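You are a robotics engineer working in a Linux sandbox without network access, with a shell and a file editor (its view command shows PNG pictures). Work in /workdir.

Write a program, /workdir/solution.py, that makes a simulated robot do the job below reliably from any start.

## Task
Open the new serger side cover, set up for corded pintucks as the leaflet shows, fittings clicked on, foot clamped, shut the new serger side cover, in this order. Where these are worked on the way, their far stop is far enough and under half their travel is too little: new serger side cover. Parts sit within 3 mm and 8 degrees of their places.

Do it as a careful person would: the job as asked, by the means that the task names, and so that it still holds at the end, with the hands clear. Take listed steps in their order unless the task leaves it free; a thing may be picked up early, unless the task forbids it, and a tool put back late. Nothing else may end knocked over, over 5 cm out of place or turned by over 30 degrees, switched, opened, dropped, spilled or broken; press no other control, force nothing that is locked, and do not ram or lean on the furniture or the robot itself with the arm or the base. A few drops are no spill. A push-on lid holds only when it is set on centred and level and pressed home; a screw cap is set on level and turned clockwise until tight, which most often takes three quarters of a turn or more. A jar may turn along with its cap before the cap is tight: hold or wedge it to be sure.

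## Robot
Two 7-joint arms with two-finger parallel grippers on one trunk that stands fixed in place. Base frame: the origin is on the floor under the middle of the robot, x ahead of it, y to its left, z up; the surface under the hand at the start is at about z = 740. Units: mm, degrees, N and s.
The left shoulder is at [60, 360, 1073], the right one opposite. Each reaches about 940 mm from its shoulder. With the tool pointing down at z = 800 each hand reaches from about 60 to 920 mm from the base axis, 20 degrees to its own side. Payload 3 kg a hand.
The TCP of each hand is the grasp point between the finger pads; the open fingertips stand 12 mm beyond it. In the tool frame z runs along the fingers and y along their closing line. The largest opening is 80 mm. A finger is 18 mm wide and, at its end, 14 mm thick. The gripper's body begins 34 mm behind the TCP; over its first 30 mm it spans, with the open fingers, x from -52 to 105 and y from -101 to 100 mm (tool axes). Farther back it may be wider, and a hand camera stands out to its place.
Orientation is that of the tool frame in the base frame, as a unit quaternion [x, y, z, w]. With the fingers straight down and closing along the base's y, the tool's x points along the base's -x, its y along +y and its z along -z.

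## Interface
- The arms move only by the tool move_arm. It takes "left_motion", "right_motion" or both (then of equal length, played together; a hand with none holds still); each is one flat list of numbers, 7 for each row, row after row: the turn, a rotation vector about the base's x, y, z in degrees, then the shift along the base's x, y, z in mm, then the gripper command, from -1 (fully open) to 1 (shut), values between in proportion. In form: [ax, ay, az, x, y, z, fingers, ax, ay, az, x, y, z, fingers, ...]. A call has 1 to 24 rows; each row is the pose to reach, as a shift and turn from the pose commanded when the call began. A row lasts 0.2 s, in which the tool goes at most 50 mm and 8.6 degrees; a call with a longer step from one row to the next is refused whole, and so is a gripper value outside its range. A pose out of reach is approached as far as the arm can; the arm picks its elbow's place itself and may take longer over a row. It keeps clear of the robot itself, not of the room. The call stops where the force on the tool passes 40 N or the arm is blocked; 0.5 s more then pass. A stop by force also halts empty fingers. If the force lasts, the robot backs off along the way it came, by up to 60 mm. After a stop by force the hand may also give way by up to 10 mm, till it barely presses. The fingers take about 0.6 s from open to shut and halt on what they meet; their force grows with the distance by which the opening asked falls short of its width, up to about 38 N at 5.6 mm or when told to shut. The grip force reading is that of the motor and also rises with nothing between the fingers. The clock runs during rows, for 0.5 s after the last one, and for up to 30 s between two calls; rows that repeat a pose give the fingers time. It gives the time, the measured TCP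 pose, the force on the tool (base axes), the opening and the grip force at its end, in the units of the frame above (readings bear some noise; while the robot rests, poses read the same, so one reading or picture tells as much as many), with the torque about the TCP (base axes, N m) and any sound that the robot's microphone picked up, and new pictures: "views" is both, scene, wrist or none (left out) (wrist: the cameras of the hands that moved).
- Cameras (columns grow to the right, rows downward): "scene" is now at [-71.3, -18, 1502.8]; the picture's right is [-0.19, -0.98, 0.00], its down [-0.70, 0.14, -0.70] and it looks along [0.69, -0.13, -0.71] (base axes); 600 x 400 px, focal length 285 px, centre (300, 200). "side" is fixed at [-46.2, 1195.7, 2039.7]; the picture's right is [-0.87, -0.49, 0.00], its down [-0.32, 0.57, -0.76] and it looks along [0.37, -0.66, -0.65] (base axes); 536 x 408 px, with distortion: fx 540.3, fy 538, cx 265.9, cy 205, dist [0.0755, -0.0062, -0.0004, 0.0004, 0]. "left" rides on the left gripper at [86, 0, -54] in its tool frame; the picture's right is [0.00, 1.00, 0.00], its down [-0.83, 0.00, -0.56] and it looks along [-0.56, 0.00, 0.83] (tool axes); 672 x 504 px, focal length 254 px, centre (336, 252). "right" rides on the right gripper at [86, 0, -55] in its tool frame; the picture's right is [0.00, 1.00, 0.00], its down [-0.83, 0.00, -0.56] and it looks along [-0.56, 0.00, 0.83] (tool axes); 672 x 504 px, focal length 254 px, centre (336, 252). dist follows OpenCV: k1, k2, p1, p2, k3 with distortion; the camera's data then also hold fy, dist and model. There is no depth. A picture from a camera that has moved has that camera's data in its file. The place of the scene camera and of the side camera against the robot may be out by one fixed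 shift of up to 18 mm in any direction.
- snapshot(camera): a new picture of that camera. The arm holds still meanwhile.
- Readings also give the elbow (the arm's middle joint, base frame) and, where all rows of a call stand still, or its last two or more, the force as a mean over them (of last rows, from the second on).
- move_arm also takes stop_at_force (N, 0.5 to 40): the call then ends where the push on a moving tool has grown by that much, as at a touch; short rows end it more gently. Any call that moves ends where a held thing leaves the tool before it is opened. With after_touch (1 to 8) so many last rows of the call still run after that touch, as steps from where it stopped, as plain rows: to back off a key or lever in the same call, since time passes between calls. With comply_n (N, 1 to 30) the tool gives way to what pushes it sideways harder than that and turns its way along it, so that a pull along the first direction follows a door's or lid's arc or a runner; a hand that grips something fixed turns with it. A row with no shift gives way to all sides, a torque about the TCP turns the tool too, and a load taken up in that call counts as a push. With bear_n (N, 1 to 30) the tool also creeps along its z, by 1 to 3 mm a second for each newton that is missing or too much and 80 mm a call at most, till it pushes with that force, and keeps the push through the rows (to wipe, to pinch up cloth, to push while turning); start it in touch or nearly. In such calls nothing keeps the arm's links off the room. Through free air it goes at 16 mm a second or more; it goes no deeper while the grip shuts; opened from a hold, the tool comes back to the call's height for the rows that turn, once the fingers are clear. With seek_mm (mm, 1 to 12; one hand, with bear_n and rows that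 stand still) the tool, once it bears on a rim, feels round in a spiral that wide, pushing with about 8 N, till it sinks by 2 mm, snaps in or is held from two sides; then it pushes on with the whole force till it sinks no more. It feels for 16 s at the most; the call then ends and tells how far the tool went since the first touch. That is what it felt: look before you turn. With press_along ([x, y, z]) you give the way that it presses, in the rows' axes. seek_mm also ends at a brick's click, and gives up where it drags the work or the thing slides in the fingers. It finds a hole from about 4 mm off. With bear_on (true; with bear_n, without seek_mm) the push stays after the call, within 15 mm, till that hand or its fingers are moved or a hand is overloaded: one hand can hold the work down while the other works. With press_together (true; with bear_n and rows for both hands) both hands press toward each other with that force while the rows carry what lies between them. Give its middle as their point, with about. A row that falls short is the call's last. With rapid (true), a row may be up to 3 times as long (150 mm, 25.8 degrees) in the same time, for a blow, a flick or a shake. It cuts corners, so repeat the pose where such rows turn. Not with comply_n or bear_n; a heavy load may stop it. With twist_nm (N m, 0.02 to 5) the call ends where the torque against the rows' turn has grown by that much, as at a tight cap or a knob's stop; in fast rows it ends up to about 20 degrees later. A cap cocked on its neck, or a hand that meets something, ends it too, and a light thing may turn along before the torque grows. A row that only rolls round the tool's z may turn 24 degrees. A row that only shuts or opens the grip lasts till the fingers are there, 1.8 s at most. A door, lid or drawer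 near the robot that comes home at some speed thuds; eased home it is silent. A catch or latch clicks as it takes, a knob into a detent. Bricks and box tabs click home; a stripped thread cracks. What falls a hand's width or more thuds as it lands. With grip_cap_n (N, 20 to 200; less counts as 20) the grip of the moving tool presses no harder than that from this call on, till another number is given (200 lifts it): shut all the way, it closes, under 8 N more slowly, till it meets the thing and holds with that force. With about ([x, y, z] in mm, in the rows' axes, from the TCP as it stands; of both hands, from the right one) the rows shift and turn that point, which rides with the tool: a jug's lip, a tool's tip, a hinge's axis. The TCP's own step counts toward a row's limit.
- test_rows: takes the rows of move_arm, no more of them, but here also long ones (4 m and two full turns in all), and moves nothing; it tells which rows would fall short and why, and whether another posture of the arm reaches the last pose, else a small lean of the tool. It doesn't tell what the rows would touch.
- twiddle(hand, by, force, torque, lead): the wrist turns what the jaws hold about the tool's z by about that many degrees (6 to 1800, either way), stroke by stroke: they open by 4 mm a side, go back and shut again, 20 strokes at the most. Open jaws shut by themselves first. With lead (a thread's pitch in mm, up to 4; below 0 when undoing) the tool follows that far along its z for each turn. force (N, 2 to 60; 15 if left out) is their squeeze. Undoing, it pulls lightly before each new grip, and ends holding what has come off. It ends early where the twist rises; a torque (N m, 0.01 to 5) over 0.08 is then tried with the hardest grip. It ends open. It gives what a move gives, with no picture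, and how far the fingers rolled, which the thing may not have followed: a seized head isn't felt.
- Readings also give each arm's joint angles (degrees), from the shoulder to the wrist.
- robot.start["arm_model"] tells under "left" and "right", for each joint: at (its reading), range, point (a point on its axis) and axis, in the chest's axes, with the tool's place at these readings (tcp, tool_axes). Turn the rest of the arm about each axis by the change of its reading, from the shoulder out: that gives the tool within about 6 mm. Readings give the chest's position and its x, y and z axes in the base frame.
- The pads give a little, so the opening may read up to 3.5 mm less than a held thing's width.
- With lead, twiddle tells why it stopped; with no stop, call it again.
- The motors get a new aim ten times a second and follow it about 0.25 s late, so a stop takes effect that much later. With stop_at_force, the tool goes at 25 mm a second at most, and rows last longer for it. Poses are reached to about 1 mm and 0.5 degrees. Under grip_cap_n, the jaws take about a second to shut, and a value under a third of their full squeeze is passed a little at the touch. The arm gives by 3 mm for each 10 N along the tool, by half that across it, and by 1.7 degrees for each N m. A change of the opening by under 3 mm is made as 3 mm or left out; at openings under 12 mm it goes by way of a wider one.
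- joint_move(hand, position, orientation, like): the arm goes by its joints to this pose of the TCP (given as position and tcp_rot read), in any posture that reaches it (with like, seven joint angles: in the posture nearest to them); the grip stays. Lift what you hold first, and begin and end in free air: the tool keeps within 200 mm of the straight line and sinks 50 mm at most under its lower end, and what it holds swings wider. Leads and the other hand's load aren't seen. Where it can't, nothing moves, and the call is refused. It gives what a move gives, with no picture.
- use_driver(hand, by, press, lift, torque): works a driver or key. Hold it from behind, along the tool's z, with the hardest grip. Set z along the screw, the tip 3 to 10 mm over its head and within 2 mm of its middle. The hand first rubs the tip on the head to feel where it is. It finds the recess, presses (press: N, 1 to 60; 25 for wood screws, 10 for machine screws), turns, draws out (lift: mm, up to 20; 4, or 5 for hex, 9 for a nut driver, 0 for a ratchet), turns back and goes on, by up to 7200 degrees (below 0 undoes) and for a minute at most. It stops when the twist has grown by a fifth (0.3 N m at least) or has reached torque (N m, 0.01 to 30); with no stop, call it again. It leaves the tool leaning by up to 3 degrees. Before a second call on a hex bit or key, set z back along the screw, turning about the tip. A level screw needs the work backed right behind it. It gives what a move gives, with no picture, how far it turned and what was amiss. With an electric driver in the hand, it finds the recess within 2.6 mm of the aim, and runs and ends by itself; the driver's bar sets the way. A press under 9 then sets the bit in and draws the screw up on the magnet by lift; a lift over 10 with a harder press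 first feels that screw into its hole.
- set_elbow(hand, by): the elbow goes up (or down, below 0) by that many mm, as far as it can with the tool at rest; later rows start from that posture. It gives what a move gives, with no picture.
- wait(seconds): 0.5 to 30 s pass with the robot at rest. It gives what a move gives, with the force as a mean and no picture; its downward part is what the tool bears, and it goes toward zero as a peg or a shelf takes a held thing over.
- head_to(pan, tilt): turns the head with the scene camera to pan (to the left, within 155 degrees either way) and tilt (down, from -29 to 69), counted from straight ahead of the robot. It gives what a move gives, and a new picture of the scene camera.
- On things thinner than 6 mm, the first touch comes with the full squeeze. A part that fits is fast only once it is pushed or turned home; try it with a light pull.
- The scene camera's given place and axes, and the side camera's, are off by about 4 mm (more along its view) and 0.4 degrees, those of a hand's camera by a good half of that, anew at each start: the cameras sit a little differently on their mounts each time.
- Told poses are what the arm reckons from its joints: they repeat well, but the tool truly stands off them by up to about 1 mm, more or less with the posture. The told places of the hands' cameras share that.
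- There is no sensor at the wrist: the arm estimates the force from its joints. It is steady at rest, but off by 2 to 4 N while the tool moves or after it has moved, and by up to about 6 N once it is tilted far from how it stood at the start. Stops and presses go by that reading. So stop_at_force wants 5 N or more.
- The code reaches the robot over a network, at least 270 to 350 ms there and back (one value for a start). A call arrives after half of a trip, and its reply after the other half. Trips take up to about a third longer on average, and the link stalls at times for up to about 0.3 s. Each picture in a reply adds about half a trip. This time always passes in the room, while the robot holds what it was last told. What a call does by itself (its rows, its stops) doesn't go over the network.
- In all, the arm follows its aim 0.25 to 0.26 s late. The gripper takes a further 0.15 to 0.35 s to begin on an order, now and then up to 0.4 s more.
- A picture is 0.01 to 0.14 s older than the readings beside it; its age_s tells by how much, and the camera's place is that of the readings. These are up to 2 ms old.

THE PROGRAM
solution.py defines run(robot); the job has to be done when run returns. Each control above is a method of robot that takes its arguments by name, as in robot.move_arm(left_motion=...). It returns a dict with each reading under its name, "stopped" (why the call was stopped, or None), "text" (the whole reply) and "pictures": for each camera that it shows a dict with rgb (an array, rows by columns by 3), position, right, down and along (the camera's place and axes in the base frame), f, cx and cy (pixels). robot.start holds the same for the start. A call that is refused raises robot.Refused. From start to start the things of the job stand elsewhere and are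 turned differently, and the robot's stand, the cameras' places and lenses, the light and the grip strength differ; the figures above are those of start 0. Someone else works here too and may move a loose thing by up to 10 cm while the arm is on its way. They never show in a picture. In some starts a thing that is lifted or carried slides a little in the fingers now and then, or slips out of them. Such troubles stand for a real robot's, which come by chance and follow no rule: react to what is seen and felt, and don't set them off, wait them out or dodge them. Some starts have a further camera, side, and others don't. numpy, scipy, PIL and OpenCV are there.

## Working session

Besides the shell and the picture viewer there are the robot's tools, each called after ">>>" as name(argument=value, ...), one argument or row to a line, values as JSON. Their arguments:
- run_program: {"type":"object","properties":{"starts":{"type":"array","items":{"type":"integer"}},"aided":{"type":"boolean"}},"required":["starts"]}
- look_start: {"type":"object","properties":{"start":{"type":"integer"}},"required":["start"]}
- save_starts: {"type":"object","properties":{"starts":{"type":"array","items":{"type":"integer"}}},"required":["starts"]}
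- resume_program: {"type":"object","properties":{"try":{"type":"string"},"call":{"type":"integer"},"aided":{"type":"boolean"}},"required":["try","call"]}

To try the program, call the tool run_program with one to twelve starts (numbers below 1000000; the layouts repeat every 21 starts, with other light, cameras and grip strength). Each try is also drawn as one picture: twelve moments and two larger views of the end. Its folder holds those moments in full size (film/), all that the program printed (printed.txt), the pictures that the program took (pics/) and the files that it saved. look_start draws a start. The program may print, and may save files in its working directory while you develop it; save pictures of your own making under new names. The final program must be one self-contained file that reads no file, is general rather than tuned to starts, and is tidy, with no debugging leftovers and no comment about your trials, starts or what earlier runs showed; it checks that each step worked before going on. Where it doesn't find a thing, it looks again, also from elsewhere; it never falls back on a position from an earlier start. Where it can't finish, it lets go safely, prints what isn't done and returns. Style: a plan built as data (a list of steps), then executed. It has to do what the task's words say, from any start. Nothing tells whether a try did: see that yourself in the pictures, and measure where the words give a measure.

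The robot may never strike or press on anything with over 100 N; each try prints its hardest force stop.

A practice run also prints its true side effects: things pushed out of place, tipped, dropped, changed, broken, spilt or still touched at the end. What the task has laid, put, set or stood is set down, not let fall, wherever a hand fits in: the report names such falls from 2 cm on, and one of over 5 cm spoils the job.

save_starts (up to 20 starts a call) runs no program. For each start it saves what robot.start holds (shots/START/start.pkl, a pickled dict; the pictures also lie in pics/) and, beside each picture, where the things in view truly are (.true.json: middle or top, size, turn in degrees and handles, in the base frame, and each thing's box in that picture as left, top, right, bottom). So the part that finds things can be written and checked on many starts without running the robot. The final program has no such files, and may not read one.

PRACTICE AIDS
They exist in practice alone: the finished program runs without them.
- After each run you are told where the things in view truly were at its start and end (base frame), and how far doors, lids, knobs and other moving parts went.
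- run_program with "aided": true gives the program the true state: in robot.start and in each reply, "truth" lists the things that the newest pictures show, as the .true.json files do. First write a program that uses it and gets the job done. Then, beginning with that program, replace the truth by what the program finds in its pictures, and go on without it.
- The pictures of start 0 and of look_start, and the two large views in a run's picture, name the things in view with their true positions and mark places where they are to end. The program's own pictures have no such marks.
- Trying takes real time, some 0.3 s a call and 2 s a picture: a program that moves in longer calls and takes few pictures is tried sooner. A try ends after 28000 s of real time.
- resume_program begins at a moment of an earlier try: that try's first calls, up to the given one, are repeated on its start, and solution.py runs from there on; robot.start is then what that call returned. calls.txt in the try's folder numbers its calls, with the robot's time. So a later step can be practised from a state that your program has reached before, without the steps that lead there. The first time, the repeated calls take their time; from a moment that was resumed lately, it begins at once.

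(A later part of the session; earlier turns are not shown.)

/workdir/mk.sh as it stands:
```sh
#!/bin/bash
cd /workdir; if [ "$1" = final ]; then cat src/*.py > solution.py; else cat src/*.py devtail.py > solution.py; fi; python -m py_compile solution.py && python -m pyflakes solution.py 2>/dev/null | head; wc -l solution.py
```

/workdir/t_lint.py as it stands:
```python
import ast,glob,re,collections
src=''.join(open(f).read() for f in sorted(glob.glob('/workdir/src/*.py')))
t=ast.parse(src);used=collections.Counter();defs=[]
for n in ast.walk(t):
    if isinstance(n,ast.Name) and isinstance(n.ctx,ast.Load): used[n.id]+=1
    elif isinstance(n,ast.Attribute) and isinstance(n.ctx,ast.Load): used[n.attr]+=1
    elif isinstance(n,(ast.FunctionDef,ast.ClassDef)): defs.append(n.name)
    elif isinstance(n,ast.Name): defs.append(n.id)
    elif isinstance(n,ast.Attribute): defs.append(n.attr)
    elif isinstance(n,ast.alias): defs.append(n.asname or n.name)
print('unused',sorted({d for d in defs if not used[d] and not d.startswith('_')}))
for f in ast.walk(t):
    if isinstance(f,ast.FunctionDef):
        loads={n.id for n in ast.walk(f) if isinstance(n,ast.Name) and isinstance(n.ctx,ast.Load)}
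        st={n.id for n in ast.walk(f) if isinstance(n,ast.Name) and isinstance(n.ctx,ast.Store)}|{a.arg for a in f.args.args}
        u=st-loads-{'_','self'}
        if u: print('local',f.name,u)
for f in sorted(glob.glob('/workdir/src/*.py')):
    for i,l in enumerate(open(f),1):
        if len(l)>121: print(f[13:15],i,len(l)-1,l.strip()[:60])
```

```bash
cd /workdir && cat src/h_bench.py
```

```text
# ---------------------------------------------------------------- what stands where

REACH = (vec(150, -1100), vec(1150, 900))
SURE = 0.62


def around(centre, radius, spacing):
    places = grid(centre[:2] - radius, centre[:2] + radius, spacing).reshape(-1, 3)
    return places[np.linalg.norm((places - centre)[:, :2], axis=1) <= radius]


def crossings(found):
    """The points in the room that matched pixels show."""
    points = [np.empty((0, 3))]
    for a, here, b, there in found:
        rays_a, rays_b = a.rays(here), b.rays(there)
        across = np.cross(rays_a, rays_b)
        good = (np.abs(passing(a, here, b, there)) < 0.6) & (np.linalg.norm(across, axis=1) > 0.15)
        depths = np.sum(np.cross(b.pose.p - a.pose.p, rays_b) * across, 1) / (np.sum(across ** 2, 1) + 1e-9)
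        points.append((a.pose.p + rays_a * depths[:, None])[good & (depths > 0)])
    return np.vstack(points)


def in_stand(bar):
    return bar.upright and bar.p[2] < TABLE + 25


def fit_in_stand(views, stand):
    """Fits the wooden stand, then the thread bar in it, which leans a little toward its long arm: (support, pose)."""
    near = [stand.shifted(by) for by in (0 * Z, *rings((5, 0), (10, 0), count=5))]
    stands, stand = best_fit(views, STAND.shape, near, STAND.leeway(stand), reaches=(5, 3, 2, 1.5))
    score, pose = best_fit(views, BAR_IN_STAND, [stand @ Pose(10 * Z, turn(Y, 0.5))], (0.1, 0.1, 0.1, 0.1, 0.1, 3),
                           reaches=(6, 4, 3, 2, 2))
    return score * (stands > SURE), pose


def tees(points, count=6):
    """The poses of the thread bar in which it best follows a cloud of points, from threes of them drawn at random."""
    if len(points) < 30:
        return []
    a, b, c = points[CHANCE.integers(len(points), size=(3, 20000))]
    along = unit(b - a + 1e-6)
    joints = a + along * np.sum((c - a) * along, 1, keepdims=True)
    stem, span, *arms = (np.linalg.norm(run, axis=1) for run in (joints - c, b - a, a - joints, b - joints))
    fitting = (stem > 50) & (stem < 180) & (span > 70) & (np.maximum(*arms) < 175)
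    along, joints, up = along[fitting], joints[fitting], unit((joints - c)[fitting])
    probes = joints[:, None] + np.concatenate([along[:, None] * np.linspace(-85, 165, 18)[:, None],
                                               up[:, None] * np.linspace(-170, -15, 12)[:, None]], 1)
    scores = np.maximum(1 - cKDTree(points).query(probes, distance_upper_bound=10)[0] / 10, 0).mean(1)
    return [placed(np.c_[along[k], np.cross(up[k], along[k]), up[k]], joints[k], 174 * Z)
            for k in np.argsort(-scores)[:count]]


class Spot:
    """The poses in which a part rests or may rest somewhere, the things under it, and the lift that frees it.

    The offset is where it is let go, in its own frame at rest: higher or at a lean, where no hand fits in else.
    """

    def __init__(self, poses, ground, rise, cost=0.0, offset=ORIGIN):
        self.poses, self.ground, self.rise, self.cost, self.offset = poses, ground, rise, cost, offset

    def floor(self, kind):
        """How low the fingers may go. They keep off a tape that may lie on the table, except for the flat foot."""
        return {"bed": BED, "deck": DECK}.get(self.ground[0], TABLE + 2 * (kind is not FOOT)) - 0.5

    def raised(self, by):
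        return Spot(self.poses, self.ground, self.rise - by, 6 + by / 15, Pose(by * Z))

    def leaning(self, offset, cost):
        return Spot(self.poses, self.ground, self.rise, self.cost + cost, offset)


class Bench:
    """The serger, its parts and all else on the table, as last seen."""

    def __init__(self):
        kinds = {"guide": GUIDE, "foot": FOOT, "reel": REEL, "cap": CAP, "bar": BAR, "stand": STAND,
                 **{f"holder {k}": HOLDER for k in (1, 2, 3)},
                 **{f"{colour} cone": cone_kind(colour) for colour in ("orange", "yellow", "blue")}}
        self.parts = {name: Part(name, kind) for name, kind in kinds.items()}
        self.serger, self.plate, self.cover = None, None, 0.0
        self.clutter, self.bare, self.front = [], None, REACH[0][0]

    def cover_frame(self, angle):
        return self.serger @ Pose(HINGE, turn(X, -angle))

    def things(self):
        """The solids of everything, by name."""
        things = {"table": [Block((*REACH[0], TABLE - 40), (*REACH[1], TABLE))], "clutter": self.clutter}
        if self.serger:
            things.update({name: [solid.moved(self.serger)] for name, solid in SERGER_BODY.items()})
            things.update({name: [solid.moved(self.cover_frame(self.cover))] for name, solid in COVER_BODY.items()})
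        return {**things, **{name: part.solids() for name, part in self.parts.items() if part.pose}}

    def solids(self, *without):
        return [solid for name, solids in self.things().items() if name not in without for solid in solids]

    def named(self, *names):
        return [solid for name, solids in self.things().items() if name in names for solid in solids]

    def lacking(self, parts):
        other = copy.copy(self)
        other.parts = {name: part for name, part in self.parts.items() if part not in parts}
        return other

    def spot_of(self, part):
        pose, kind = part.located().pose, part.kind
        height, poses = kind.lowest(pose), all_round(pose, part.middle(), 5) if kind.any_yaw(pose.R) else [pose]
        if kind is BAR and pose.upright:
            return Spot(poses, ("stand", "table"), 75) if in_stand(pose) else Spot(poses, ("mast",), 0)
        if height < BED - 10:
            return Spot(poses, ("table",), 160 if kind.is_round else 45)
        if height < DECK - 10:
            return Spot(poses, ("bed", "cover top"), 12)
        pins = [k for k, pin in enumerate(PINS) if np.linalg.norm(self.serger.local(pose.p)[:2] - pin) < 6]
        return Spot(poses, self.seat(pins[0], height).ground if pins else ("deck",), max(PIN_TOP + 10 - height, 20))

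    def seat(self, pin, height):
        """The spot on one of the pins, over whatever is on it already."""
        pose = self.serger @ level(*PINS[pin], height)
        below = [name for name, part in self.parts.items()
                 if not part.loose and np.linalg.norm((part.middle() - pose.p)[:2]) < 10]
        return Spot(all_round(pose, pose.p, 5), (f"pin {pin}", "deck", *below), PIN_TOP + 10 - height)

    def free_places(self, low, high, wanted, avoid=()):
        """Places on bare table between two corners, the free ones near the wanted one first."""
        places = grid(low, high, 20).reshape(-1, 3) + TABLE * Z
        points = self.serger.at(places)
        bare = ndimage.map_coordinates(self.bare, (points[:, :2] - REACH[0]).T / 10, order=1)
        room = distances([*self.solids("table"), *avoid], points + 30 * Z, 110.0)
        scores = np.minimum(3 * bare, room) - 0.1 * np.linalg.norm(places[:, :2] - wanted, axis=1)
        return points[np.argsort(-scores)][:12]

    def find_serger(self, views):
        """From its red label, with its front turned any way toward the robot."""
        label, rough = Shape([LABEL]), Shape([LABEL], SERGER.edges)
        for pose, in likely(views, label, [level(0, 0, 0)], grid(*REACH, 5).reshape(-1, 3), 8):
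            starts = [spun(pose, yaw, pose.at(label.middle)) for yaw in range(-72, 73, 8)]
            _, pose = best_fit(views, rough, starts, (10, 10, 0, 0, 0, 5), reaches=(10, 6, 3))
            pose, shares = fit(views, SERGER, pose, (5, 5, 0, 0, 0, 2))
            if support(shares) > SURE:
                self.serger = pose
                return
        raise Trouble("the serger isn't to be seen")

    def sightings(self, kind, views, places, turns, heights, count=6):
        """Where a kind of part seems to rest over the places, in these turns: (support, pose), the best first."""
        found, machine = [], self.named(*SERGER_BODY, *COVER_BODY)
        for R, height in itertools.product(turns, heights):
            ledges = self.named("deck") if height > BED else self.named("bed", "cover top")
            raised = distances(ledges, places + (np.clip(height, BED, DECK) - 4) * Z) < 0
            attitudes = kind.attitudes(R, height)
            groups = likely(views, kind.shape, attitudes, places[raised == (height >= BED)], count)
            found += search(views, kind.shape, groups, kind.leeway(attitudes[0]), machine)
        return sorted(found, key=lambda pair: -pair[0] - 0.04 * pair[1].upright)

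    def candidates(self, part, views, places, fallen=False):
        """The poses in which a part seems to rest over the places, where no other one is; the likeliest first."""
        kind, upright, centre, places = part.kind, [np.eye(3)], places.mean(0), places[places[:, 0] > self.front]
        if kind is BAR:
            stands = self.sightings(STAND, views, places, upright, [TABLE], 10)[:4]
            found = [self.refit(part, views, stand @ level(0, 0, 10, yaw)) for _, stand in stands for yaw in (0, 180)]
            found += self.stray_bars(views, places) if fallen else []
        else:
            found = self.sightings(kind, views, places, upright, kind.heights)
            if fallen:
                found += self.sightings(kind, views, places, kind.falls, [TABLE], 4)
                found += self.sightings(kind, views, places, upright + kind.falls, [BED, DECK], 2)
                found += [self.refit(part, views, self.serger @ level(*pin, z)) for pin, z in self.seats(kind)]
        if part.pose:
            found.append(self.refit(part, views, part.pose))
        others = [other.middle() for other in self.parts.values()
                  if other.pose and other is not part and other.kind is not STAND]
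        poses = []
        for score, pose in sorted(found, key=lambda pair: 3e-4 * np.linalg.norm((pair[1].p - centre)[:2]) * fallen -
                                  pair[0] - 0.04 * pair[1].upright):
            middle = pose.at(kind.shape.middle)
            if score > SURE and all(np.linalg.norm(middle - other) > 20 for other in others):
                poses.append(pose)
                others.append(middle)
        return poses

    def find(self, part, views, places, fallen=False):
        poses = self.candidates(part, views, places, fallen)
        if poses:
            self.note(part, poses[0])
        return bool(poses)

    def note(self, part, pose):
        part.pose = pose
        if part.kind is BAR and in_stand(pose):
            self.parts["stand"].pose = level(*pose.p[:2], TABLE, pose.yaw)

    @staticmethod
    def seats(kind):
        """The pins that a kind of part goes on, and how high it sits there."""
        if kind in (REEL, CAP):
            return [(PINS[3], DECK + 36 * (kind is CAP))]
        return [(pin, DECK + 4 * (kind is not HOLDER)) for pin in PINS[:3] if kind.is_round]

    def stray_bars(self, views, places):
        """Where the thread bar seems to be: in the mast, or anywhere among what is new in the views."""
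        in_mast = [self.serger @ level(*MAST, MAST_TOP - BAR_DEPTH, yaw) for yaw in range(0, 360, 10)]
        found = [best_fit(views, BAR.shape, in_mast, (0.5, 0.5, 1, 0.5, 0.5, 5), reaches=(8, 4, 2, 2))]
        for pose in tees(self.novelties(views, places)):
            near = [view for view in views if view.shows(view.project(pose.at(150 * Z)))]
            score, pose = best_fit(near, BAR.shape, [pose], (5, 5, 5, 3, 3, 3), reaches=(6, 4, 3, 2, 1.5))
            fall = max(BAR.falls, key=lambda R: R[2] @ pose.R[2])
            flat = BAR.resting(turn(Z, pose.yaw) @ fall, vec(*pose.at(BAR.shape.middle)[:2], TABLE))
            found.append((score - 0.1, pose))
            found.append(best_fit(near, BAR.shape, [flat], BAR.leeway(flat), reaches=(6, 4, 3, 2, 1.5)))
        return found

    def novelties(self, views, places):
        """Points over the places that several views show as new, apart from the things that are known."""
        cells = (places[:, None] + np.arange(TABLE + 4, MAST_TOP + 100, 5)[:, None] * Z).reshape(-1, 3)
        votes, known = np.zeros(len(cells), np.int8), self.named(*self.parts, *COVER_BODY)
        for view in (view for view in views if "new" in view.masks):
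            votes += view.shows(view.project(cells), view.masks["new"] & ~view.covered_by(known))
        return cells[votes >= 4][distances(self.solids("table", "clutter"), cells[votes >= 4]) > 0]

    def floor_at(self, point):
        """How high the top is that lies under a point."""
        return next((top for top, names in ((DECK, ["deck"]), (BED, ["bed", "cover top"]))
                     if point[2] > top and distances(self.named(*names), vec(*point[:2], top - 4)) < 0), TABLE)

    def find_all(self, views):
        """Finds the serger, and then the parts as they stand at first: the foot is near the guide."""
        self.find_serger(views)
        guide = self.parts["guide"]
        for part in self.parts.values():
            areas = [(self.serger.at((0, -200, 0)), radius, 5) for radius in (560, 800)]
            if part.kind is FOOT:
                areas = [(guide.pose.p, radius, 2.5) for radius in (80, 180) if guide.pose]
            if part.kind is not STAND:
                any(self.find(part, views, around(*area)) for area in areas)

    def lies_open(self, part, view):
        """Whether a view should show the part, if it is still where it was."""
        points = part.pose.at(part.kind.shape.corners)
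        return (view.shows(view.project(points)).mean() > 0.85 and np.linalg.norm(view.pose.p - part.pose.p) < 450 and
                in_sight(view, points.mean(0), self.solids(part.name, "table", "stand", "clutter"), 6))

    @staticmethod
    def refit(part, views, pose, reaches=(12, 6, 3, 2, 2)):
        if part.kind is BAR and in_stand(pose):
            return fit_in_stand(views, level(*pose.p[:2], TABLE, pose.yaw))
        leeway = (0.5, 0.5, 1, 0.5, 0.5, 5) if part.kind is BAR and pose.upright else part.kind.leeway(pose)
        return best_fit(views, part.kind.shape, [pose], leeway, reaches=reaches)

    def measure(self, part, views, reaches=(12, 6, 3, 2, 2), least=SURE):
        """Fits a part anew where it was last seen. False if it isn't there; views level with it tell only that."""
        score, pose = self.refit(part, views, part.pose, reaches)
        in_mast = part.kind is BAR and pose.upright and not in_stand(pose)
        if max(abs(unit(view.pose.p - pose.at(174 * in_mast * Z))[2]) for view in views) < 0.3:
            return score > least and np.linalg.norm(pose.p - part.pose.p) < 10
        if score > least:
            self.note(part, pose)
        return score > least

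    def review(self, view):
        """Follows up the loose parts that a view no longer shows in their places. Returns their names."""
        moved = []
        for part in self.parts.values():
            if part.loose and part.pose and part.kind.is_round and self.lies_open(part, view):
                before, (colour, points) = part.pose, part.kind.shape.pieces[0]
                if view.tinted(colour, before.at(0.8 * points + 0.2 * points.mean(0))).mean() < 0.45:
                    if not (self.measure(part, [view]) or self.find(part, [view], around(before.p, 130, 4))):
                        part.unplace()
                    if part.pose and np.linalg.norm(part.pose.p - before.p) < 6:
                        part.pose = before
                    else:
                        moved.append(part.name)
        return moved

    def find_plate(self, view):
        """Notes the serger's frame as one close view of the needle plate shows it."""
        frame, shares = fit([view], PLATE, self.serger, (2, 2, 1, 0, 0, 0.5), reaches=(5, 3, 2, 1.5))
        self.plate = frame if support(shares) > SURE else self.serger

    def map_clutter(self, views, found):
        """Maps what else stands on the table: by where no bare top is seen, and by matched pixels."""
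        cells, known = grid(*REACH, 10), self.solids("table", "clutter")
        levels = TABLE + np.arange(0, 230, 12.0)
        points = cells[:, :, None] + levels[:, None] * Z
        bare, filled = np.zeros((2, *points.shape[:-1]))
        for view in views:
            free, rgb = view.clear & ~view.covered_by(known), view.raw / view.white
            plain = (rgb.min(-1) > 0.45) & (np.ptp(rgb, axis=-1) < 0.2 * rgb.max(-1))
            pixels = view.project(points)
            bare += view.shows(pixels, plain & free)
            filled += view.shows(pixels, ~plain & free)
        table = ndimage.binary_opening((bare[..., 0] >= 2) & (bare[..., 0] > 2 * filled[..., 0]), iterations=2)
        hidden = bare[..., 0] + filled[..., 0] < 2
        top = ndimage.binary_fill_holes(ndimage.binary_closing(table | hidden, iterations=4))
        stacked = np.cumprod((filled >= 2) & (filled > 2.5 * bare), -1).sum(-1) * ndimage.binary_erosion(top)
        heights = ndimage.grey_dilation(np.where(stacked > 3, TABLE + 12.0 * stacked, 0), 3)
        spots = crossings(found)
        spots = spots[(spots[:, 2] > TABLE + 25) & (spots[:, 2] < MAST_TOP) &
                      ((spots[:, :2] > REACH[0]) & (spots[:, :2] < REACH[1])).all(1)]
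        spots = spots[distances(known, spots) > 20]
        spots = spots[cKDTree(spots).query_ball_point(spots, 30, return_length=True) >= 6]
        printed = np.zeros_like(heights)
        np.maximum.at(printed, tuple(np.int32((spots[:, :2] - REACH[0]) / 10 + 0.5).T), spots[:, 2] + 25)
        disc = np.linalg.norm(grid((-3, -3), (3, 3), 1), axis=-1) < 3.3
        beside_known = distances(known, cells + (TABLE + 20) * Z, 60.0) < 50
        heights = np.maximum(heights * ~beside_known, ndimage.grey_dilation(printed, footprint=disc))
        self.clutter, self.bare = [Relief(cells, heights)], ndimage.distance_transform_edt(table, 10)
        self.front = cells[table][:, 0].min()
```

```bash
cd /workdir && cat src/g_parts.py src/i_stance.py
```

```text
# ---------------------------------------------------------------- the serger and its parts

BED, DECK, PIN_TOP, MAST_TOP = 855.0, 949.0, 1010.0, 1144.0
PINS = [(153.0, -186.7), (153.0, -258.8), (147.7, -335.0), (54.7, -339.8)]
MAST, BAR_DEPTH = (98.0, -278.8), 35.0
HINGE, COVER_TRAVEL = vec(0, 0, 758), 55.0
LEVER_PIVOT = vec(0.3, 36, 912)
SERGER_BODY = {
    "bed": Block((-130, -184, TABLE), (126, -58, BED)),
    "pillar": Block((-38, -308, TABLE), (173, -183, DECK)),
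    "door handle": Block((-46, -300, 866), (-36, -284, 902)),
    "head": Block((-34, -308, 920), (75, 31, 1016), 38),
    "thread guides": Block((70, -308, 940), (83, -120, 998)),
    "face": Block((-34, -58, 903), (74, 31, 975), 6),
    "take-up": Block((-42, -56, 908), (-30, -24, 1005), 3),
    "needle housing": Block((-39, -80, 922), (-15, -59, 950)),
    "needle": Block((-38, -80, 880), (25, -60, 925)),
    "slider": Block((-42, -126, 950), (-30, -102, 968)),
    "selector": Block((-44, -262, 955), (-30, -240, 975)),
    "dial": Block((-30, -329, 940), (14, -305, 984), 21),
    "feed lever": Block((-33, -331, 802), (1, -305, 815)),
    "handwheel": Block((50, -332, 786), (118, -305, 854), 33),
    "deck": Block((21, -364, 893), (191, -149, DECK)),
    "lever": Block((-30, 28, 886), (8, 44, 921)),
    "mast": Post((*MAST, DECK), MAST_TOP - DECK, 6.5),
    **{f"pin {k}": Post((*pin, DECK), PIN_TOP - DECK, 6.5, 3) for k, pin in enumerate(PINS)}}
COVER_BODY = {
    "cover wall": Block((-125, -8, -6), (126, 2, 96)),
    "cover top": Block((-129, -58, 88), (126, 2, 96)),
    "cover front": Block((-122, -58, 0), (-80, 0, 96)),
    "cover back": Block((116, -58, 0), (126, 0, 96)),
    "cover handle": Block((-51, 0, 79), (-9, 9, 87))}
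BED_EDGES = [[(*a, BED), (*b, BED)] for a, b in [
    ((-129.9, -62), (-129.9, -170)), ((-115, -183.8), (-40, -183.8)), ((-35.1, -92), (-35.1, -178)),
    ((-80, -87), (-40, -87)), ((-82.7, -60), (-82.7, -85))]]
COVER_EDGES = [[(-129.9, -15, 97), (-129.9, -52, 97)], [(-115, 1.3, 97), (-45, 1.3, 97)]]
DECK_EDGES = [[(*a, DECK), (*b, DECK)] for a, b in [
    ((190.8, -165), (190.8, -345)), ((40, -364.3), (175, -364.3)), ((100, -148.7), (175, -148.7))]]
LABEL = ("red", corners((-31.2, -92, 948.5), (-31.2, -61, 972)))
MAST_SHAPE = Shape([("any", rings((5, DECK), (5, 1108))), ("any", rings((6.5, 1108), (6.5, MAST_TOP)))])
MOUTH = Shape([("any", rings((6.5, 0))), ("black", rings((3.5, -2)))])
UPRIGHTS = [("any", rings((6.3, DECK), (3, PIN_TOP)) + (*pin, 0)) for pin in PINS] + [
    (colour, points + (*MAST, 0)) for colour, points in MAST_SHAPE.pieces]
PLATE = Shape([("black", corners((-52, -84.1, BED), (-29, -81, BED)))], [[(*a, BED), (*b, BED)] for a, b in [
    ((-82.5, -60), (-82.5, -80)), ((-80, -87.1), (-38, -87.1)), ((-34.5, -92), (-34.5, -130)),
    ((-0.9, -90), (-0.9, -104)), ((-130, -62), (-130, -130))]])
SERGER = Shape([LABEL, *UPRIGHTS], BED_EDGES + DECK_EDGES + list(np.add(COVER_EDGES, HINGE)))


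class Grasp(Pose):
    """The tool's pose in a part's frame, with the middle of its pads at a point; the fingers close to a gap.

    With slack, they may close by that much further, as they turn the part.
    """

    def __init__(self, R, point, gap, cost=0.0, slack=0.0):
        super().__init__(placed(R, vec(*point), PAD_MIDDLE).p, R)
        self.gap, self.cost, self.slack, self.opening = gap, cost, slack, max(gap + 12, 26)

    def dip(self, pose, floor):
        """How far the open fingers reach under a floor, with the part at a pose."""
        reach = self.opening / 2 + 14
        return max(0.0, floor - (pose @ self).at(corners((-9, -reach, -6), (9, reach, 12)))[:, 2].min())

    def altered(self, shift, cost):
        return Grasp(self.R, self.at(PAD_MIDDLE) + shift, self.gap, self.cost + cost, self.slack)


def grasps_round(point, closing, gap, cost=0.0):
    """Grasps from all sides round a closing line."""
    across = {"x": turn(Z, 90), "y": np.eye(3), "z": turn(X, 90)}[closing]
    return [Grasp(across @ turn(Y, pitch) @ turn(Z, roll), point, gap, cost)
            for pitch in range(0, 360, 10) for roll in (0, 180)]


def grasps_across(*sections):
    """Grasps on a round part that lies, at (height, width) pairs; also with the hand leaning to either side."""
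    return [Grasp(turn(Z, lean) @ grasp.R, (0, 0, height), gap, k + abs(lean) / 20)
            for k, (height, gap) in enumerate(sections) for lean in (0, -22, 22, -44, 44)
            for grasp in grasps_round((0, 0, height), "y", gap)]


def grasps_from_above(gap, *lows, at=(0, 0), azimuths=(0,), usual=0, step=10):
    """Grasps whose pads reach down to one of the heights; the first height and the usual tilt cost least."""
    return [Grasp(pointing(azimuth, tilt), (*at, low + 9 * np.abs(turn(Y, tilt)[2]).sum()), gap,
                  0.04 * abs(tilt - usual) + 3 * k)
            for k, low in enumerate(lows) for azimuth in azimuths for tilt in range(60, -61, -step)]


def bar_grasps():
    """Grasps on the faces of the crossbar, from where the camera has the stem's tip in view, or nearly."""
    for grasp in (grasp for x in (-62, 62, 115) for grasp in grasps_round((x, 0, 174.3), "z", 8)):
        distance = (grasp @ HAND_CAMERA).local(174.3 * Z)[2]
        grasp.cost = 0.0 if distance > 143 else 3.0
        if distance > 110:
            yield grasp


class Kind:
    """A sort of part: how it looks, the room that it takes, and how it is gripped when it stands and when it lies.

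    Its origin is in the middle of its underside. `falls` are the turns in which it can come to lie;
    let go at a lean of up to `steady` (one angle, or one about its x and one about its y), it rocks back.
    """

    def __init__(self, pieces, body, grasps=(), falls=(), fall_grasps=(), steady=0, is_round=True, heights=()):
        self.shape, self.body, self.grasps, self.fall_grasps = Shape(pieces), body, grasps, fall_grasps
        self.falls, self.steady, self.is_round, self.heights = falls, steady, is_round, (*heights, TABLE)
        self.balls = np.vstack([solid.balls() for solid in body])
        self.size = np.linalg.norm(np.ptp(self.shape.corners, axis=0))

    def lowest(self, pose):
        return (pose.at(self.balls[:, :3])[:, 2] - self.balls[:, 3]).min()

    def resting(self, R, point):
        """Its pose when it is turned so, with its middle over a point and its lowest spot level with it."""
        pose = Pose(-R @ self.shape.middle * (1, 1, 0), R)
        return pose.shifted(point - self.lowest(pose) * Z)

    def pinches(self, R):
        """Rough grasps from any side, when it is turned so: round its middle, or just short of that."""
        for azimuth, tilt, short in itertools.product(range(0, 360, 15), range(-70, 71, 10), (0, 6)):
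            tool, ahead = R.T @ pointing(azimuth, tilt), np.sign(tilt) * turn(Z, azimuth)[:, 0] @ R
            width = 2 * (np.abs((self.balls[:, :3] - self.shape.middle) @ tool[:, 1]) + self.balls[:, 3]).max()
            if width < 66:
                yield Grasp(tool, self.shape.middle - short * ahead, width, (short + width / 10) / 2, 0.6 * width)

    def any_yaw(self, R):
        """Whether it is the same at any yaw, when it is turned so."""
        return self.is_round and abs(R[2, 2]) > 0.98

    def attitudes(self, R, height):
        step = 360 if self.any_yaw(R) else 5 if self is BAR else 30
        return [self.resting(turn(Z, yaw) @ R, height * Z) for yaw in range(0, 360, step)]

    def leeway(self, pose):
        return (10, 10, 0, 0, 0, 0 if self.is_round else 15) if pose.upright else (10, 10, 0.2, 0.4, 0.4, 15)


def cone_kind(colour):
    return Kind([(colour, rings((27.7, 8), (18, 100), (16.5, 104))), (None, rings((12, 103), (12, 113))),
                 ("any", rings((5.8, 113.5)))],
                [Post((0, 0, 0), 103, 27.5, 17), Post((0, 0, 103), 9, 12)], grasps_from_above(39, 73, 82),
                [turn(Y, 96)], grasps_across((88, 39), (55, 46), (24, 52)), 8)


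HOLDER = Kind([("grey", rings((24.7, 0), (24.7, 4))), ("grey", rings((16, 4), (12.7, 44))),
               ("black", rings((7.2, 44.4)))],
              [Post((0, 0, 0), 4, 25), Post((0, 0, 4), 40, 16, 12.5)], grasps_from_above(27, 20, 30),
              [turn(Y, 107), turn(Y, 180)], grasps_across((30, 27), (2, 49)), 36)
REEL = Kind([("purple", rings((19, 3), (19, 33))), ("any", rings((21, 33), (21, 36))), ("black", rings((7, 36)))],
            [Post((0, 0, 0), 36, 21)], grasps_from_above(41, 20, 26),
            [turn(Y, 90)], grasps_across((28, 41), (8, 41)) + grasps_round((0, 0, 18), "z", 36, 2), 30)
CAP = Kind([("red", rings((17, 0), (17, 3))), ("red", rings((10, 3), (10, 12)))],
           [Post((0, 0, 0), 3, 17), Post((0, 0, 3), 9, 10)], grasps_from_above(19, 4.2),
           [turn(Y, 180)], grasps_round((0, 0, 1.5), "y", 33), 60)
FOOT = Kind([("any", np.vstack([corners((-9.3, -8, 0), (9.3, 16, 2.4)), corners((-9.3, -20.8, 5), (9.3, -20.8, 6.6))])),
             ("orange", corners((-8.5, 14.2, 4.9), (8.5, 20.1, 4.9)))],
            [Block((-9.3, -21, 0), (9.3, 21, 8))],
            grasps_from_above(18, -2, at=(0, -4.7), azimuths=(90, -90), usual=30, step=5),
            [turn(Y, 180), turn(Y, 90), turn(Y, -90)],
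            grasps_round((0, 6, 2), "x", 18) + grasps_round((0, 0, 4), "y", 41), 55, False, (760.0,))
GUIDE = Kind([("orange", np.vstack([corners((-5, -5.7, 2), (15, 5.7, 2)), corners((-1, -5.7, 5.4), (8.5, 5.7, 5.4))])),
              ("orange", corners((-15, -6, 0), (15, 6, 2))),
              ("orange", rings((4.9, -4.3), (4.9, 4.3))[:, (0, 2, 1)] + (4, 0, 10.3))],
             [Block((-15, -6, 0), (15, 6, 3)), Block((-1, -5, 3), (9, 5, 15))],
             grasps_from_above(9, 2.8, at=(3.5, 0), azimuths=(0, 180), usual=30),
             [turn(Y, -143), turn(Y, 122), turn(X, 96.5), turn(X, -96.5)],
             grasps_round((3.5, 0, 6), "y", 9.5) + grasps_round((0, 0, 1), "x", 29), (0, 40), False, (756.0,))
FOOT.shape.reversible = GUIDE.shape.reversible = True
FOOT.shape.underside = Shape([
    ("any", corners((-9.3, -11.5, 0), (9.3, 21, 2.4))),
    ("any", np.vstack([corners((-9.3, y, z), (9.3, y, z + 2)) for y, z in ((-11.5, 0), (-20.8, 4))]))],
    [[(-9.3, -11.5, 0), (9.3, -11.5, 0)]])
BAR = Kind([("any", corners((-88, -7, 170.5), (170, 7, 178))), ("any", rings((3, 0), (3, 170.5)))],
           [Post((0, 0, 0), 169, 3), Block((-89, -7, 170), (171, 21, 178))], list(bar_grasps()),
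           [turn(X, 88.7), turn(X, -84)], list(bar_grasps()), is_round=False)
STEM = Shape([("any", rings((3, 0), (3, 90)))])
BAR_IN_STAND = Shape([*BAR.shape.pieces, (None, rings((12, -10), (12, 55)))])
STAND = Kind([("wood", corners((-50, -40, 10), (50, 40, 10))), ("any", rings((12, 10), (12, 65)))],
             [Block((-50, -40, 0), (50, 40, 10)), Post((0, 0, 10), 55, 12)], is_round=False)


class Part:
    """A part, where it was last seen, and whether it is still to be fitted."""

    def __init__(self, name, kind):
        self.name, self.kind, self.pose, self.seen, self.loose = name, kind, None, None, True

    def unplace(self):
        self.seen, self.pose = self.middle(), None

    def located(self):
        if self.pose is None:
            raise Trouble(f"the {self.name} isn't to be seen")
        return self

    def middle(self):
        return self.pose.at(self.kind.shape.middle) if self.pose else self.seen

    def is_at(self, pose, distance, angle=181):
        return (self.located().pose.upright and np.linalg.norm(self.pose.p - pose.p) < distance and
                abs(wrapped(self.pose.yaw - pose.yaw)) < angle)

    def solids(self):
        return [solid.moved(self.pose) for solid in self.kind.body]


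# ---------------------------------------------------------------- choosing how to carry a part

ROOMY, GOOD, TIGHT = 12.0, 6.0, 1.0
BED_CORNER = (-102, -156, BED)
LEFT_SIDE, RIGHT_SIDE = [(-260, 120), (260, 420), (0, 220)], [(-320, -700), (260, -200), (-80, -470)]
Stance = collections.namedtuple("Stance", "score hand spot grasp place pose loaded empty")
Stance.__doc__ = "A hand at a spot: the part's place, the tool's pose, and its ways off with and without the part."
Leg = collections.namedtuple("Leg", "merit part take leave")
NO_LEG = Leg(-np.inf, None, None, None)


class Chooser:
    """Finds the roomiest way to carry a part, as the bench stands now. With a whim, it may choose another."""

    def __init__(self, bench, hands, whim=0.0):
        self.bench, self.hands, self.whim = bench, hands, whim
        self.solids, self.named = functools.cache(bench.solids), functools.cache(bench.named)
        for method in (self.grasps, self.stance, self.ways_off, self.table_places):
            setattr(self, method.__name__, functools.cache(method))

    def grasps(self, part, spot, rough):
        """The grasps that suit a part as it rests, with the fingers no lower than the floor."""
        pose, kind = spot.poses[0], part.kind
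        return [grasp.altered(dip * pose.R[2], self.whim * CHANCE.random())
                for grasp in (kind.pinches(pose.R) if rough else kind.grasps if pose.upright else kind.fall_grasps)
                if (dip := grasp.dip(pose, spot.floor(kind))) < 13]

    def ways_off(self, part, spot):
        """Rows of shifts that free a part, the plainest first: straight up, or first aside along the table."""
        if spot.ground != ("table",):
            return [[spot.rise * Z]]
        balls, solids = carried(part.kind.balls, spot.poses[0]), self.solids(part.name, *spot.ground)
        ways = []
        for aside in [0 * Z, *rings((20, 4), (45, 4), (80, 4), (130, 4), count=12)]:
            way = [aside, aside + spot.rise * Z][not aside.any():]
            room = clearance(solids, swept(balls, shifts_along(way)), ROOMY)
            if room.min() > min(room[0], GOOD) - 1:
                ways.append((min(room[-3:].min(), GOOD) - 0.03 * np.linalg.norm(aside), way))
        return [way for _, way in sorted(ways, key=lambda pair: -pair[0])]

    @staticmethod
    def ways_clear(part, tool, opening, up):
        """The ways, up or back, by which the open hand gets clear of a part, each with the room for its palm."""
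        for way in (55 * up, -55 * tool.R[:, 2]):
            bodies = swept(carried(hand_balls(opening), tool), shifts_along([way]))
            if clearance(part.kind.body, bodies).min() > 0.5:
                yield 2 * clearance(part.kind.body, bodies[:, :len(PALM)]).min(), way

    def stance(self, hand, part, spot, grasp):
        """The roomiest stance that an arm can take at a spot with a grasp, or None."""
        up, drop = spot.poses[0].R[2], grasp.dip(spot.poses[0] @ spot.offset, spot.floor(part.kind))
        tool = (spot.offset @ grasp).shifted(drop * up)
        places = sorted((place for place in spot.poses if hand.chain.spare(place @ tool) > 2),
                        key=lambda place: abs(wrapped(heading(place.R @ tool.R[:, 1]) - 90 - hand.middle)))
        if not places or drop > 10:
            return None
        solids, ground = self.solids(part.name, *spot.ground), self.named(*spot.ground)
        own, poses = hand_balls(grasp.opening), [place @ tool for place in places]
        bodies = np.array([carried(own, pose) for pose in poses])
        bounds = np.min([clearance(solids, bodies, ROOMY), 2 * clearance(ground, bodies[:, :len(PALM)], ROOMY),
                         [hand.chain.spare(pose) for pose in poses]], axis=0) - drop / 3
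        best, least = None, TIGHT
        outs = list(self.ways_clear(part, tool, grasp.opening, up)) if bounds.max() > least else []
        for k in np.argsort(-bounds.round(), kind="stable") if outs else ():
            if bounds[k] < least + 0.5:
                break

            def roomiest(ways):
                found = (0.0, None)
                for limit, way in ways:
                    room = min(clearance(solids, swept(bodies[k], shifts_along(way)), ROOMY).min(), limit, bounds[k],
                               hand.chain.spare(poses[k].shifted(way[-1])))
                    found = (room, way) if room > found[0] else found
                    if room > bounds[k] - 2:
                        break
                return found
            score, empty = roomiest((limit, [places[k].R @ way]) for limit, way in outs)
            if score > least:
                ahead = poses[k].R[:, 2] * (1, 1, 0)
                score, loaded = roomiest((score, way) for n, way in enumerate(self.ways_off(part, spot))
                                         if n < 4 or unit(way[0]) @ ahead < -0.9 * np.linalg.norm(ahead))
            if score > least:
                way = [poses[k].shifted(by) for by in (*empty, 0 * Z, *loaded)]
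                score = min(score, hand.arm_room(solids + ground, way))
            if score > least:
                best, least = Stance(score, hand, spot, grasp, places[k], poses[k], loaded, empty[0]), score
        return best

    def leg(self, part, source, spots_for, least=-np.inf, rough=False):
        """The best single carry from the source to one of the spots that a function gives for each grasp."""
        enough = ROOMY - 1 if part.kind.is_round and source.poses[0].upright else GOOD
        best, options = NO_LEG._replace(merit=least), []
        for hand in self.hands:
            across = abs(source.poses[0].p[1] - hand.home.p[1])
            options += [(grasp.cost + spot.cost + max(0.0, across - 500) / 100, across, hand, grasp, spot)
                        for grasp in self.grasps(part, source, rough) for spot in spots_for(grasp)]
        for cost, _, hand, grasp, spot in sorted(options, key=lambda option: option[:2]):
            if best.merit >= enough - cost:
                break
            take = self.stance(hand, part, source, grasp)
            leave = take and take.score - cost > best.merit and self.stance(hand, part, spot, grasp)
            if leave and leave.score - cost > best.merit:
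                best = Leg(min(take.score, leave.score) - cost, part, take, leave)
        return best if best.part else NO_LEG

    def table_places(self, part):
        """A free place on the table beside the serger, away from a part: on its side, or on both if it is on top."""
        away, (_, v, z) = [Post(part.middle() - 100 * Z, 200, 60)], self.bench.serger.local(part.middle())
        sides = [LEFT_SIDE, RIGHT_SIDE][::1 if v > -100 else -1][:1 + (z > BED)]
        return [self.bench.free_places(*side, away)[0] for side in sides]

    def stops(self, part, R, step=15):
        """Spots where a part can be put down on its way, turned so: on the bed's corner and on the table."""
        kind, stops = part.kind, []
        for point, ground in [(self.bench.serger.at(BED_CORNER), "bed")] * (kind is not BAR) + [
                (place, "table") for place in self.table_places(part)]:
            poses = all_round(kind.resting(R, point), point, step)
            rooms = clearance(self.solids(part.name, ground), [carried(kind.balls, pose) for pose in poses])
            if rooms.max() > GOOD and np.linalg.norm(part.middle() - point) > 60:
                stops.append(Spot([pose for pose, room in zip(poses, rooms) if room > GOOD], (ground,), 25))
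        return stops

    def way_stops(self, part):
        """Stops that leave a part standing or lying as it is; one for each yaw, where that matters."""
        for R in [np.eye(3)] if part.pose.upright and part.kind is not BAR else part.kind.falls:
            if part.kind.any_yaw(R):
                yield from self.stops(part, R)
            else:
                for stop in self.stops(part, R, 45):
                    yield from (Spot([pose], stop.ground, stop.rise) for pose in stop.poses)

    def direct(self, part, source, targets, least):
        """The best single carry to a target or, for a fallen part, to where it stands again."""
        if source.poses[0].upright or part.kind is BAR:
            return self.leg(part, source, lambda grasp: targets, least)
        stops = self.stops(part, np.eye(3))

        def leaning(grasp):
            axis = unit(np.cross(Z, grasp.R[:, 2]) + 1e-6 * grasp.R[:, 1])
            tilt, most = math.degrees(math.acos(-grasp.R[2, 2])), np.hypot(*axis[:2] * part.kind.steady) + 0.1
            for lean in {0, *(vec(0.4, 0.7, 1) * most // 10 * 10)}:
                if tilt - lean < 105:
                    cost = 4 * lean / most + max(0, tilt - lean - 65) / 12
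                    yield from (stop.leaning(part.kind.resting(turn(axis, lean), 0 * Z), cost) for stop in stops)
        return self.leg(part, source, leaning, least)

    def first_leg(self, parts, targets):
        """The first leg of the best way to bring one of the parts on, directly or by way of a stop."""
        sources, best = {part: self.bench.spot_of(part) for part in parts}, NO_LEG
        for part, source in sources.items():
            best = max(best, self.direct(part, source, targets, best.merit), key=lambda leg: leg.merit)
        for part, source in sources.items():
            for stop in self.way_stops(part) if source.rise else ():
                if best.merit >= GOOD - 2 - 3 * (not part.pose.upright):
                    return best
                leg = self.leg(part, source, lambda grasp: [stop], best.merit + 2)
                if leg.part and (onward := self.direct(part, stop, targets, best.merit + 2)).part:
                    best = leg._replace(merit=min(leg.merit, onward.merit) - 1.5)
        return best

    def next_leg(self, parts, targets):
        """The next carry on the way of one of the parts to a target; it may only make room, or pull it clear."""
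        parts = [part for part in parts if part.located().pose.upright] or parts[:1]
        leg = self.first_leg(parts, targets)
        room, part = leg.take.score if leg.part else 0.0, leg.part or parts[0]
        near = {other: np.linalg.norm(other.middle() - part.middle()) for other in self.bench.parts.values()
                if other.loose and other.kind.is_round and other.pose and other not in parts}
        neighbours = [other for other in sorted(near, key=near.get)[:4] if near[other] < 250]
        for group in [[other] for other in neighbours] + [neighbours] if room < GOOD / 2 and neighbours else ():
            freed = Chooser(self.bench.lacking(group), self.hands).first_leg(parts, targets)
            for other in group if freed.part and freed.take.score > room + 2 else ():
                aside = self.aside(other, part)
                if aside.merit > 0:
                    return aside
        if room < 2 * TIGHT:
            stops = self.stops(part, part.pose.R)[::-1]
            clear = self.leg(part, self.bench.spot_of(part), lambda grasp: stops, rough=True)
            leg = clear if clear.part and clear.take.score > room else leg
        if leg.part is None:
            raise Trouble(f"no hand can bring the {part.name} to its place")
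        return leg

    def aside(self, part, other):
        """The best carry of a part to a free place on the table, away from another one."""
        places = self.bench.free_places(*RIGHT_SIDE, [Post(other.pose.p, 100, 130)])[:4]
        spots = [Spot(all_round(part.kind.resting(part.pose.R, place), place, 15), ("table",), 160) for place in places]
        return self.leg(part, self.bench.spot_of(part), lambda grasp: spots)

    def ways_down(self, hand, part, grasp):
        """The stances in which a hand can put down what it holds: standing, or else lying."""
        for R in [np.eye(3)] * (part.kind is not BAR) + part.kind.falls:
            yield from filter(None, (self.stance(hand, part, stop, grasp) for stop in self.stops(part, R)[::-1]))
```

```bash
cd /workdir && python t_lint.py; ./mk.sh final; grep -n "open(\|pickle\|import os\|truth\|#.*start\|#.*run" solution.py | head; awk 'length>120' solution.py | wc -l; cp solution.py /tmp/solution_final_060.py
```

```text
unused []
2493 solution.py
1557:    def lies_open(self, part, view):
1584:            if part.loose and part.pose and part.kind.is_round and self.lies_open(part, view):
0
```

>>> run_program(
  starts=[158,159,160,161,162,163,164,165,166,167,168,169],
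)

```text
start 158: the program ran to its end; ended at 730 s after 323 calls; force stops 0; side effects: none; picture: runs/060_start158/film.png
truly, at the start (base frame, mm): new serger side cover middle [479.0, 31.0, 809.0], turned to -0.0 degrees (shut 0.0, open 55.0); corded tuck foot middle [601.0, 252.0, 764.0], turned -53.0 degrees; cone holder middle [536.0, -216.0, 762.0], turned -81.0 degrees; serger cone middle [739.0, -422.0, 796.0], turned -102.0 degrees; cone holder middle [618.0, -379.0, 762.0], turned -79.0 degrees; serger cone middle [699.0, -516.0, 796.0], turned -82.0 degrees; cone holder middle [556.0, -548.0, 762.0], turned -66.0 degrees; serger cone middle [705.0, -327.0, 796.0], turned -110.0 degrees; cord reel middle [511.0, -353.0, 758.0], turned -100.0 degrees; pintuck guide middle [635.0, 214.0, 763.0], turned -53.0 degrees; reel cap middle [398.0, -408.0, 746.0], turned -88.0 degrees; thread bar middle [920.0, -310.0, 840.0], turned -180.0 degrees; new serger speed slider middle [526.0, -50.0, 959.0], slid to 0.0 (shut 0.0, open 20.0); new serger presser foot lever middle [491.0, 98.0, 912.0], turned to 0.0 degrees (shut 0.0, open 50.0); new serger stitch length dial middle [622.0, -233.0, 962.0], turned to 90.0 degrees (shut 0.0, open 180.0); new serger presser bar middle [550.0, 7.0, 898.0], slid to 0.0 (shut 0.0, open 7.0)
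truly, at the end (base frame, mm): new serger side cover middle [461.0, 79.0, 806.0], turned to 55.0 degrees (shut 0.0, open 55.0); corded tuck foot middle [514.0, -7.0, 859.0], turned -68.0 degrees; cone holder middle [490.0, -152.0, 758.0], turned 155.0 degrees; serger cone middle [739.0, -422.0, 796.0], turned -102.0 degrees; cone holder middle [725.0, -52.0, 971.0], turned 126.0 degrees; serger cone middle [699.0, -516.0, 796.0], turned -82.0 degrees; cone holder middle [750.0, -120.0, 971.0], turned 139.0 degrees; serger cone middle [705.0, -327.0, 796.0], turned -110.0 degrees; cord reel middle [511.0, -353.0, 758.0], turned -100.0 degrees; pintuck guide middle [470.0, -18.0, 856.0], turned -69.0 degrees; reel cap middle [398.0, -408.0, 746.0], turned -88.0 degrees; thread bar middle [920.0, -310.0, 840.0], turned -180.0 degrees; new serger stitch length dial middle [622.0, -233.0, 962.0], turned to 90.0 degrees (shut 0.0, open 180.0); new serger hem selector middle [571.0, -182.0, 964.0], slid to -0.0 (shut 0.0, open 14.0)
truly, parts that move: new serger side cover turns from 0 (shut) to 55 (open) degrees: -0 at the start, -0 to 55 on the way, 55 at the end; new serger speed slider slides from 0 (shut) to 20 (open) mm: 0 at the start, 0 to 0 on the way, 0 at the end; new serger presser foot lever turns from 0 (shut) to 50 (open) degrees: 0 at the start, 0 to 50 on the way, 50 at the end; new serger stitch length dial turns from 0 (shut) to 180 (open) degrees: 90 at the start, 90 to 90 on the way, 90 at the end; new serger presser bar slides from 0 (shut) to 7 (open) mm: 0 at the start, 0 to 6.5 on the way, 6.5 at the end; new serger hem selector slides from 0 (shut) to 14 (open) mm: -0 at the start, -0 to -0 on the way, -0 at the end; new serger threading door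 turns from 0 (shut) to 85 (open) degrees: -0 at the start, -0 to -0 on the way, -0 at the end; new serger needle bar slides from 0 (shut) to 14 (open) mm: -0 at the start, -0 to -0 on the way, -0 at the end
done: look the table over
done: lay the foot ready on the needle plate
done: lay the guide ready on the bed
done: open the side cover
done: slide the foot under the presser bar
done: clamp the foot with the lever
done: try the foot with a light pull
done: click the guide into its pocket
done: put a cone holder on the middle pin
done: put a cone holder on the left pin
trouble: put a cone holder on the right pin: what was gripped has slipped out of the fingers
trouble: put a cone holder on the right pin: no hand can bring the holder 3 to its place
trouble: put a cone holder on the right pin: no hand can bring the holder 3 to its place
trouble: put a cone holder on the right pin: no hand can bring the holder 3 to its place
trouble: put a cone holder on the right pin: no hand can bring the holder 3 to its place
trouble: put a cone holder on the right pin: no hand can bring the holder 3 to its place
trouble: put a cone holder on the right pin: no hand can bring the holder 3 to its place
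trouble: put a cone holder on the right pin: no hand can bring the holder 3 to its place
trouble: put a cone holder on the right pin: no hand can bring the holder 3 to its place
trouble: put a cone holder on the right pin: no hand can bring the holder 3 to its place
trouble: put a cone holder on the right pin: no hand can bring the holder 3 to its place
trouble: put a cone holder on the right pin: no hand can bring the holder 3 to its place
not done: put a cone holder on the right pin; put the yellow cone on the middle pin; put the orange cone on the left pin; put the blue cone on the right pin; put the cord reel on the front pin; click the cap on over the reel; stand the thread bar in the mast; turn the bar's long arm to the left; click the bar home; shut the side cover; take the hands clear

start 159: the program ran to its end; ended at 1126 s after 534 calls; force stops 1, the hardest at 85 N; side effects: none; picture: runs/060_start159/film.png
truly, at the start (base frame, mm): new serger side cover middle [429.0, -19.0, 809.0], turned to -0.0 degrees (shut 0.0, open 55.0); corded tuck foot middle [525.0, 162.0, 764.0], turned -118.0 degrees; cone holder middle [461.0, -368.0, 762.0], turned -116.0 degrees; serger cone middle [716.0, -449.0, 796.0], turned -79.0 degrees; cone holder middle [621.0, -494.0, 762.0], turned -116.0 degrees; serger cone middle [653.0, -603.0, 796.0], turned -91.0 degrees; cone holder middle [531.0, -463.0, 762.0], turned -82.0 degrees; serger cone middle [617.0, -362.0, 796.0], turned -103.0 degrees; cord reel middle [466.0, -256.0, 758.0], turned -67.0 degrees; pintuck guide middle [505.0, 115.0, 763.0], turned -118.0 degrees; reel cap middle [447.0, -441.0, 746.0], turned -67.0 degrees; thread bar middle [800.0, -325.0, 840.0],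 turned -159.0 degrees; new serger stitch length dial middle [572.0, -283.0, 962.0], turned to 90.0 degrees (shut 0.0, open 180.0); new serger hem selector middle [521.0, -232.0, 964.0], slid to -0.0 (shut 0.0, open 14.0); new serger presser foot lever middle [441.0, 48.0, 912.0], turned to 0.0 degrees (shut 0.0, open 50.0); new serger speed slider middle [476.0, -100.0, 959.0], slid to 0.0 (shut 0.0, open 20.0)
truly, at the end (base frame, mm): new serger side cover middle [411.0, 29.0, 806.0], turned to 55.0 degrees (shut 0.0, open 55.0); corded tuck foot middle [463.0, -56.0, 859.0], turned -71.0 degrees; cone holder middle [461.0, -368.0, 762.0], turned -116.0 degrees; serger cone middle [716.0, -449.0, 796.0], turned -79.0 degrees; cone holder middle [621.0, -494.0, 762.0], turned -116.0 degrees; serger cone middle [653.0, -603.0, 796.0], turned -91.0 degrees; cone holder middle [531.0, -463.0, 762.0], turned -82.0 degrees; serger cone middle [617.0, -362.0, 796.0], turned -103.0 degrees; cord reel middle [466.0, -256.0, 758.0], turned -67.0 degrees; pintuck guide middle [405.0, -134.0, 862.0], turned -22.0 degrees; reel cap middle [447.0, -441.0, 746.0], turned -67.0 degrees; thread bar middle [800.0, -325.0, 840.0], turned -159.0 degrees; new serger stitch length dial middle [572.0, -283.0, 962.0], turned to 92.0 degrees (shut 0.0, open 180.0); new serger hem selector middle [521.0, -232.0, 964.0], slid to -0.0 (shut 0.0, open 14.0)
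truly, parts that move: new serger side cover turns from 0 (shut) to 55 (open) degrees: -0 at the start, -0 to 55 on the way, 55 at the end; new serger stitch length dial turns from 0 (shut) to 180 (open) degrees: 90 at the start, 90 to 92 on the way, 92 at the end; new serger hem selector slides from 0 (shut) to 14 (open) mm: -0 at the start, -0 to -0 on the way, -0 at the end; new serger presser foot lever turns from 0 (shut) to 50 (open) degrees: 0 at the start, 0 to 50 on the way, 50 at the end; new serger speed slider slides from 0 (shut) to 20 (open) mm: 0 at the start, 0 to 0 on the way, 0 at the end; new serger threading door turns from 0 (shut) to 85 (open) degrees: -0 at the start, -0 to -0 on the way, -0 at the end; new serger presser bar slides from 0 (shut) to 7 (open) mm: 0 at the start, 0 to 6.6 on the way, 6.5 at the end; new serger needle bar slides from 0 (shut) to 14 (open) mm: -0 at the start, -0 to -0 on the way, -0 at the end
done: look the table over
done: lay the foot ready on the needle plate
done: lay the guide ready on the bed
done: open the side cover
done: slide the foot under the presser bar
done: clamp the foot with the lever
done: try the foot with a light pull
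trouble: click the guide into its pocket: the fingers don't come down beside the guide's tube
trouble: click the guide into its pocket: the right hand was stopped: stopped (right hand): the force on the tool passed its limit at 85 N (the readings are from after the stop); the commanded pose is now the measured one
trouble: click the guide into its pocket: the fingers don't come down beside the guide's tube
trouble: click the guide into its pocket: the fingers don't come down beside the guide's tube
trouble: click the guide into its pocket: the fingers don't come down beside the guide's tube
trouble: click the guide into its pocket: the right hand finds no way
trouble: click the guide into its pocket: the fingers don't come down beside the guide's tube
trouble: click the guide into its pocket: the fingers don't come down beside the guide's tube
trouble: click the guide into its pocket: the fingers don't come down beside the guide's tube
trouble: click the guide into its pocket: the fingers don't come down beside the guide's tube
trouble: click the guide into its pocket: the fingers don't come down beside the guide's tube
trouble: click the guide into its pocket: the fingers don't come down beside the guide's tube
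not done: click the guide into its pocket; put a cone holder on the middle pin; put a cone holder on the left pin; put a cone holder on the right pin; put the yellow cone on the middle pin; put the orange cone on the left pin; put the blue cone on the right pin; put the cord reel on the front pin; click the cap on over the reel; stand the thread bar in the mast; turn the bar's long arm to the left; click the bar home; shut the side cover; take the hands clear

start 160: the program ran to its end; ended at 1319 s after 622 calls; force stops 0; side effects: none; picture: runs/060_start160/film.png
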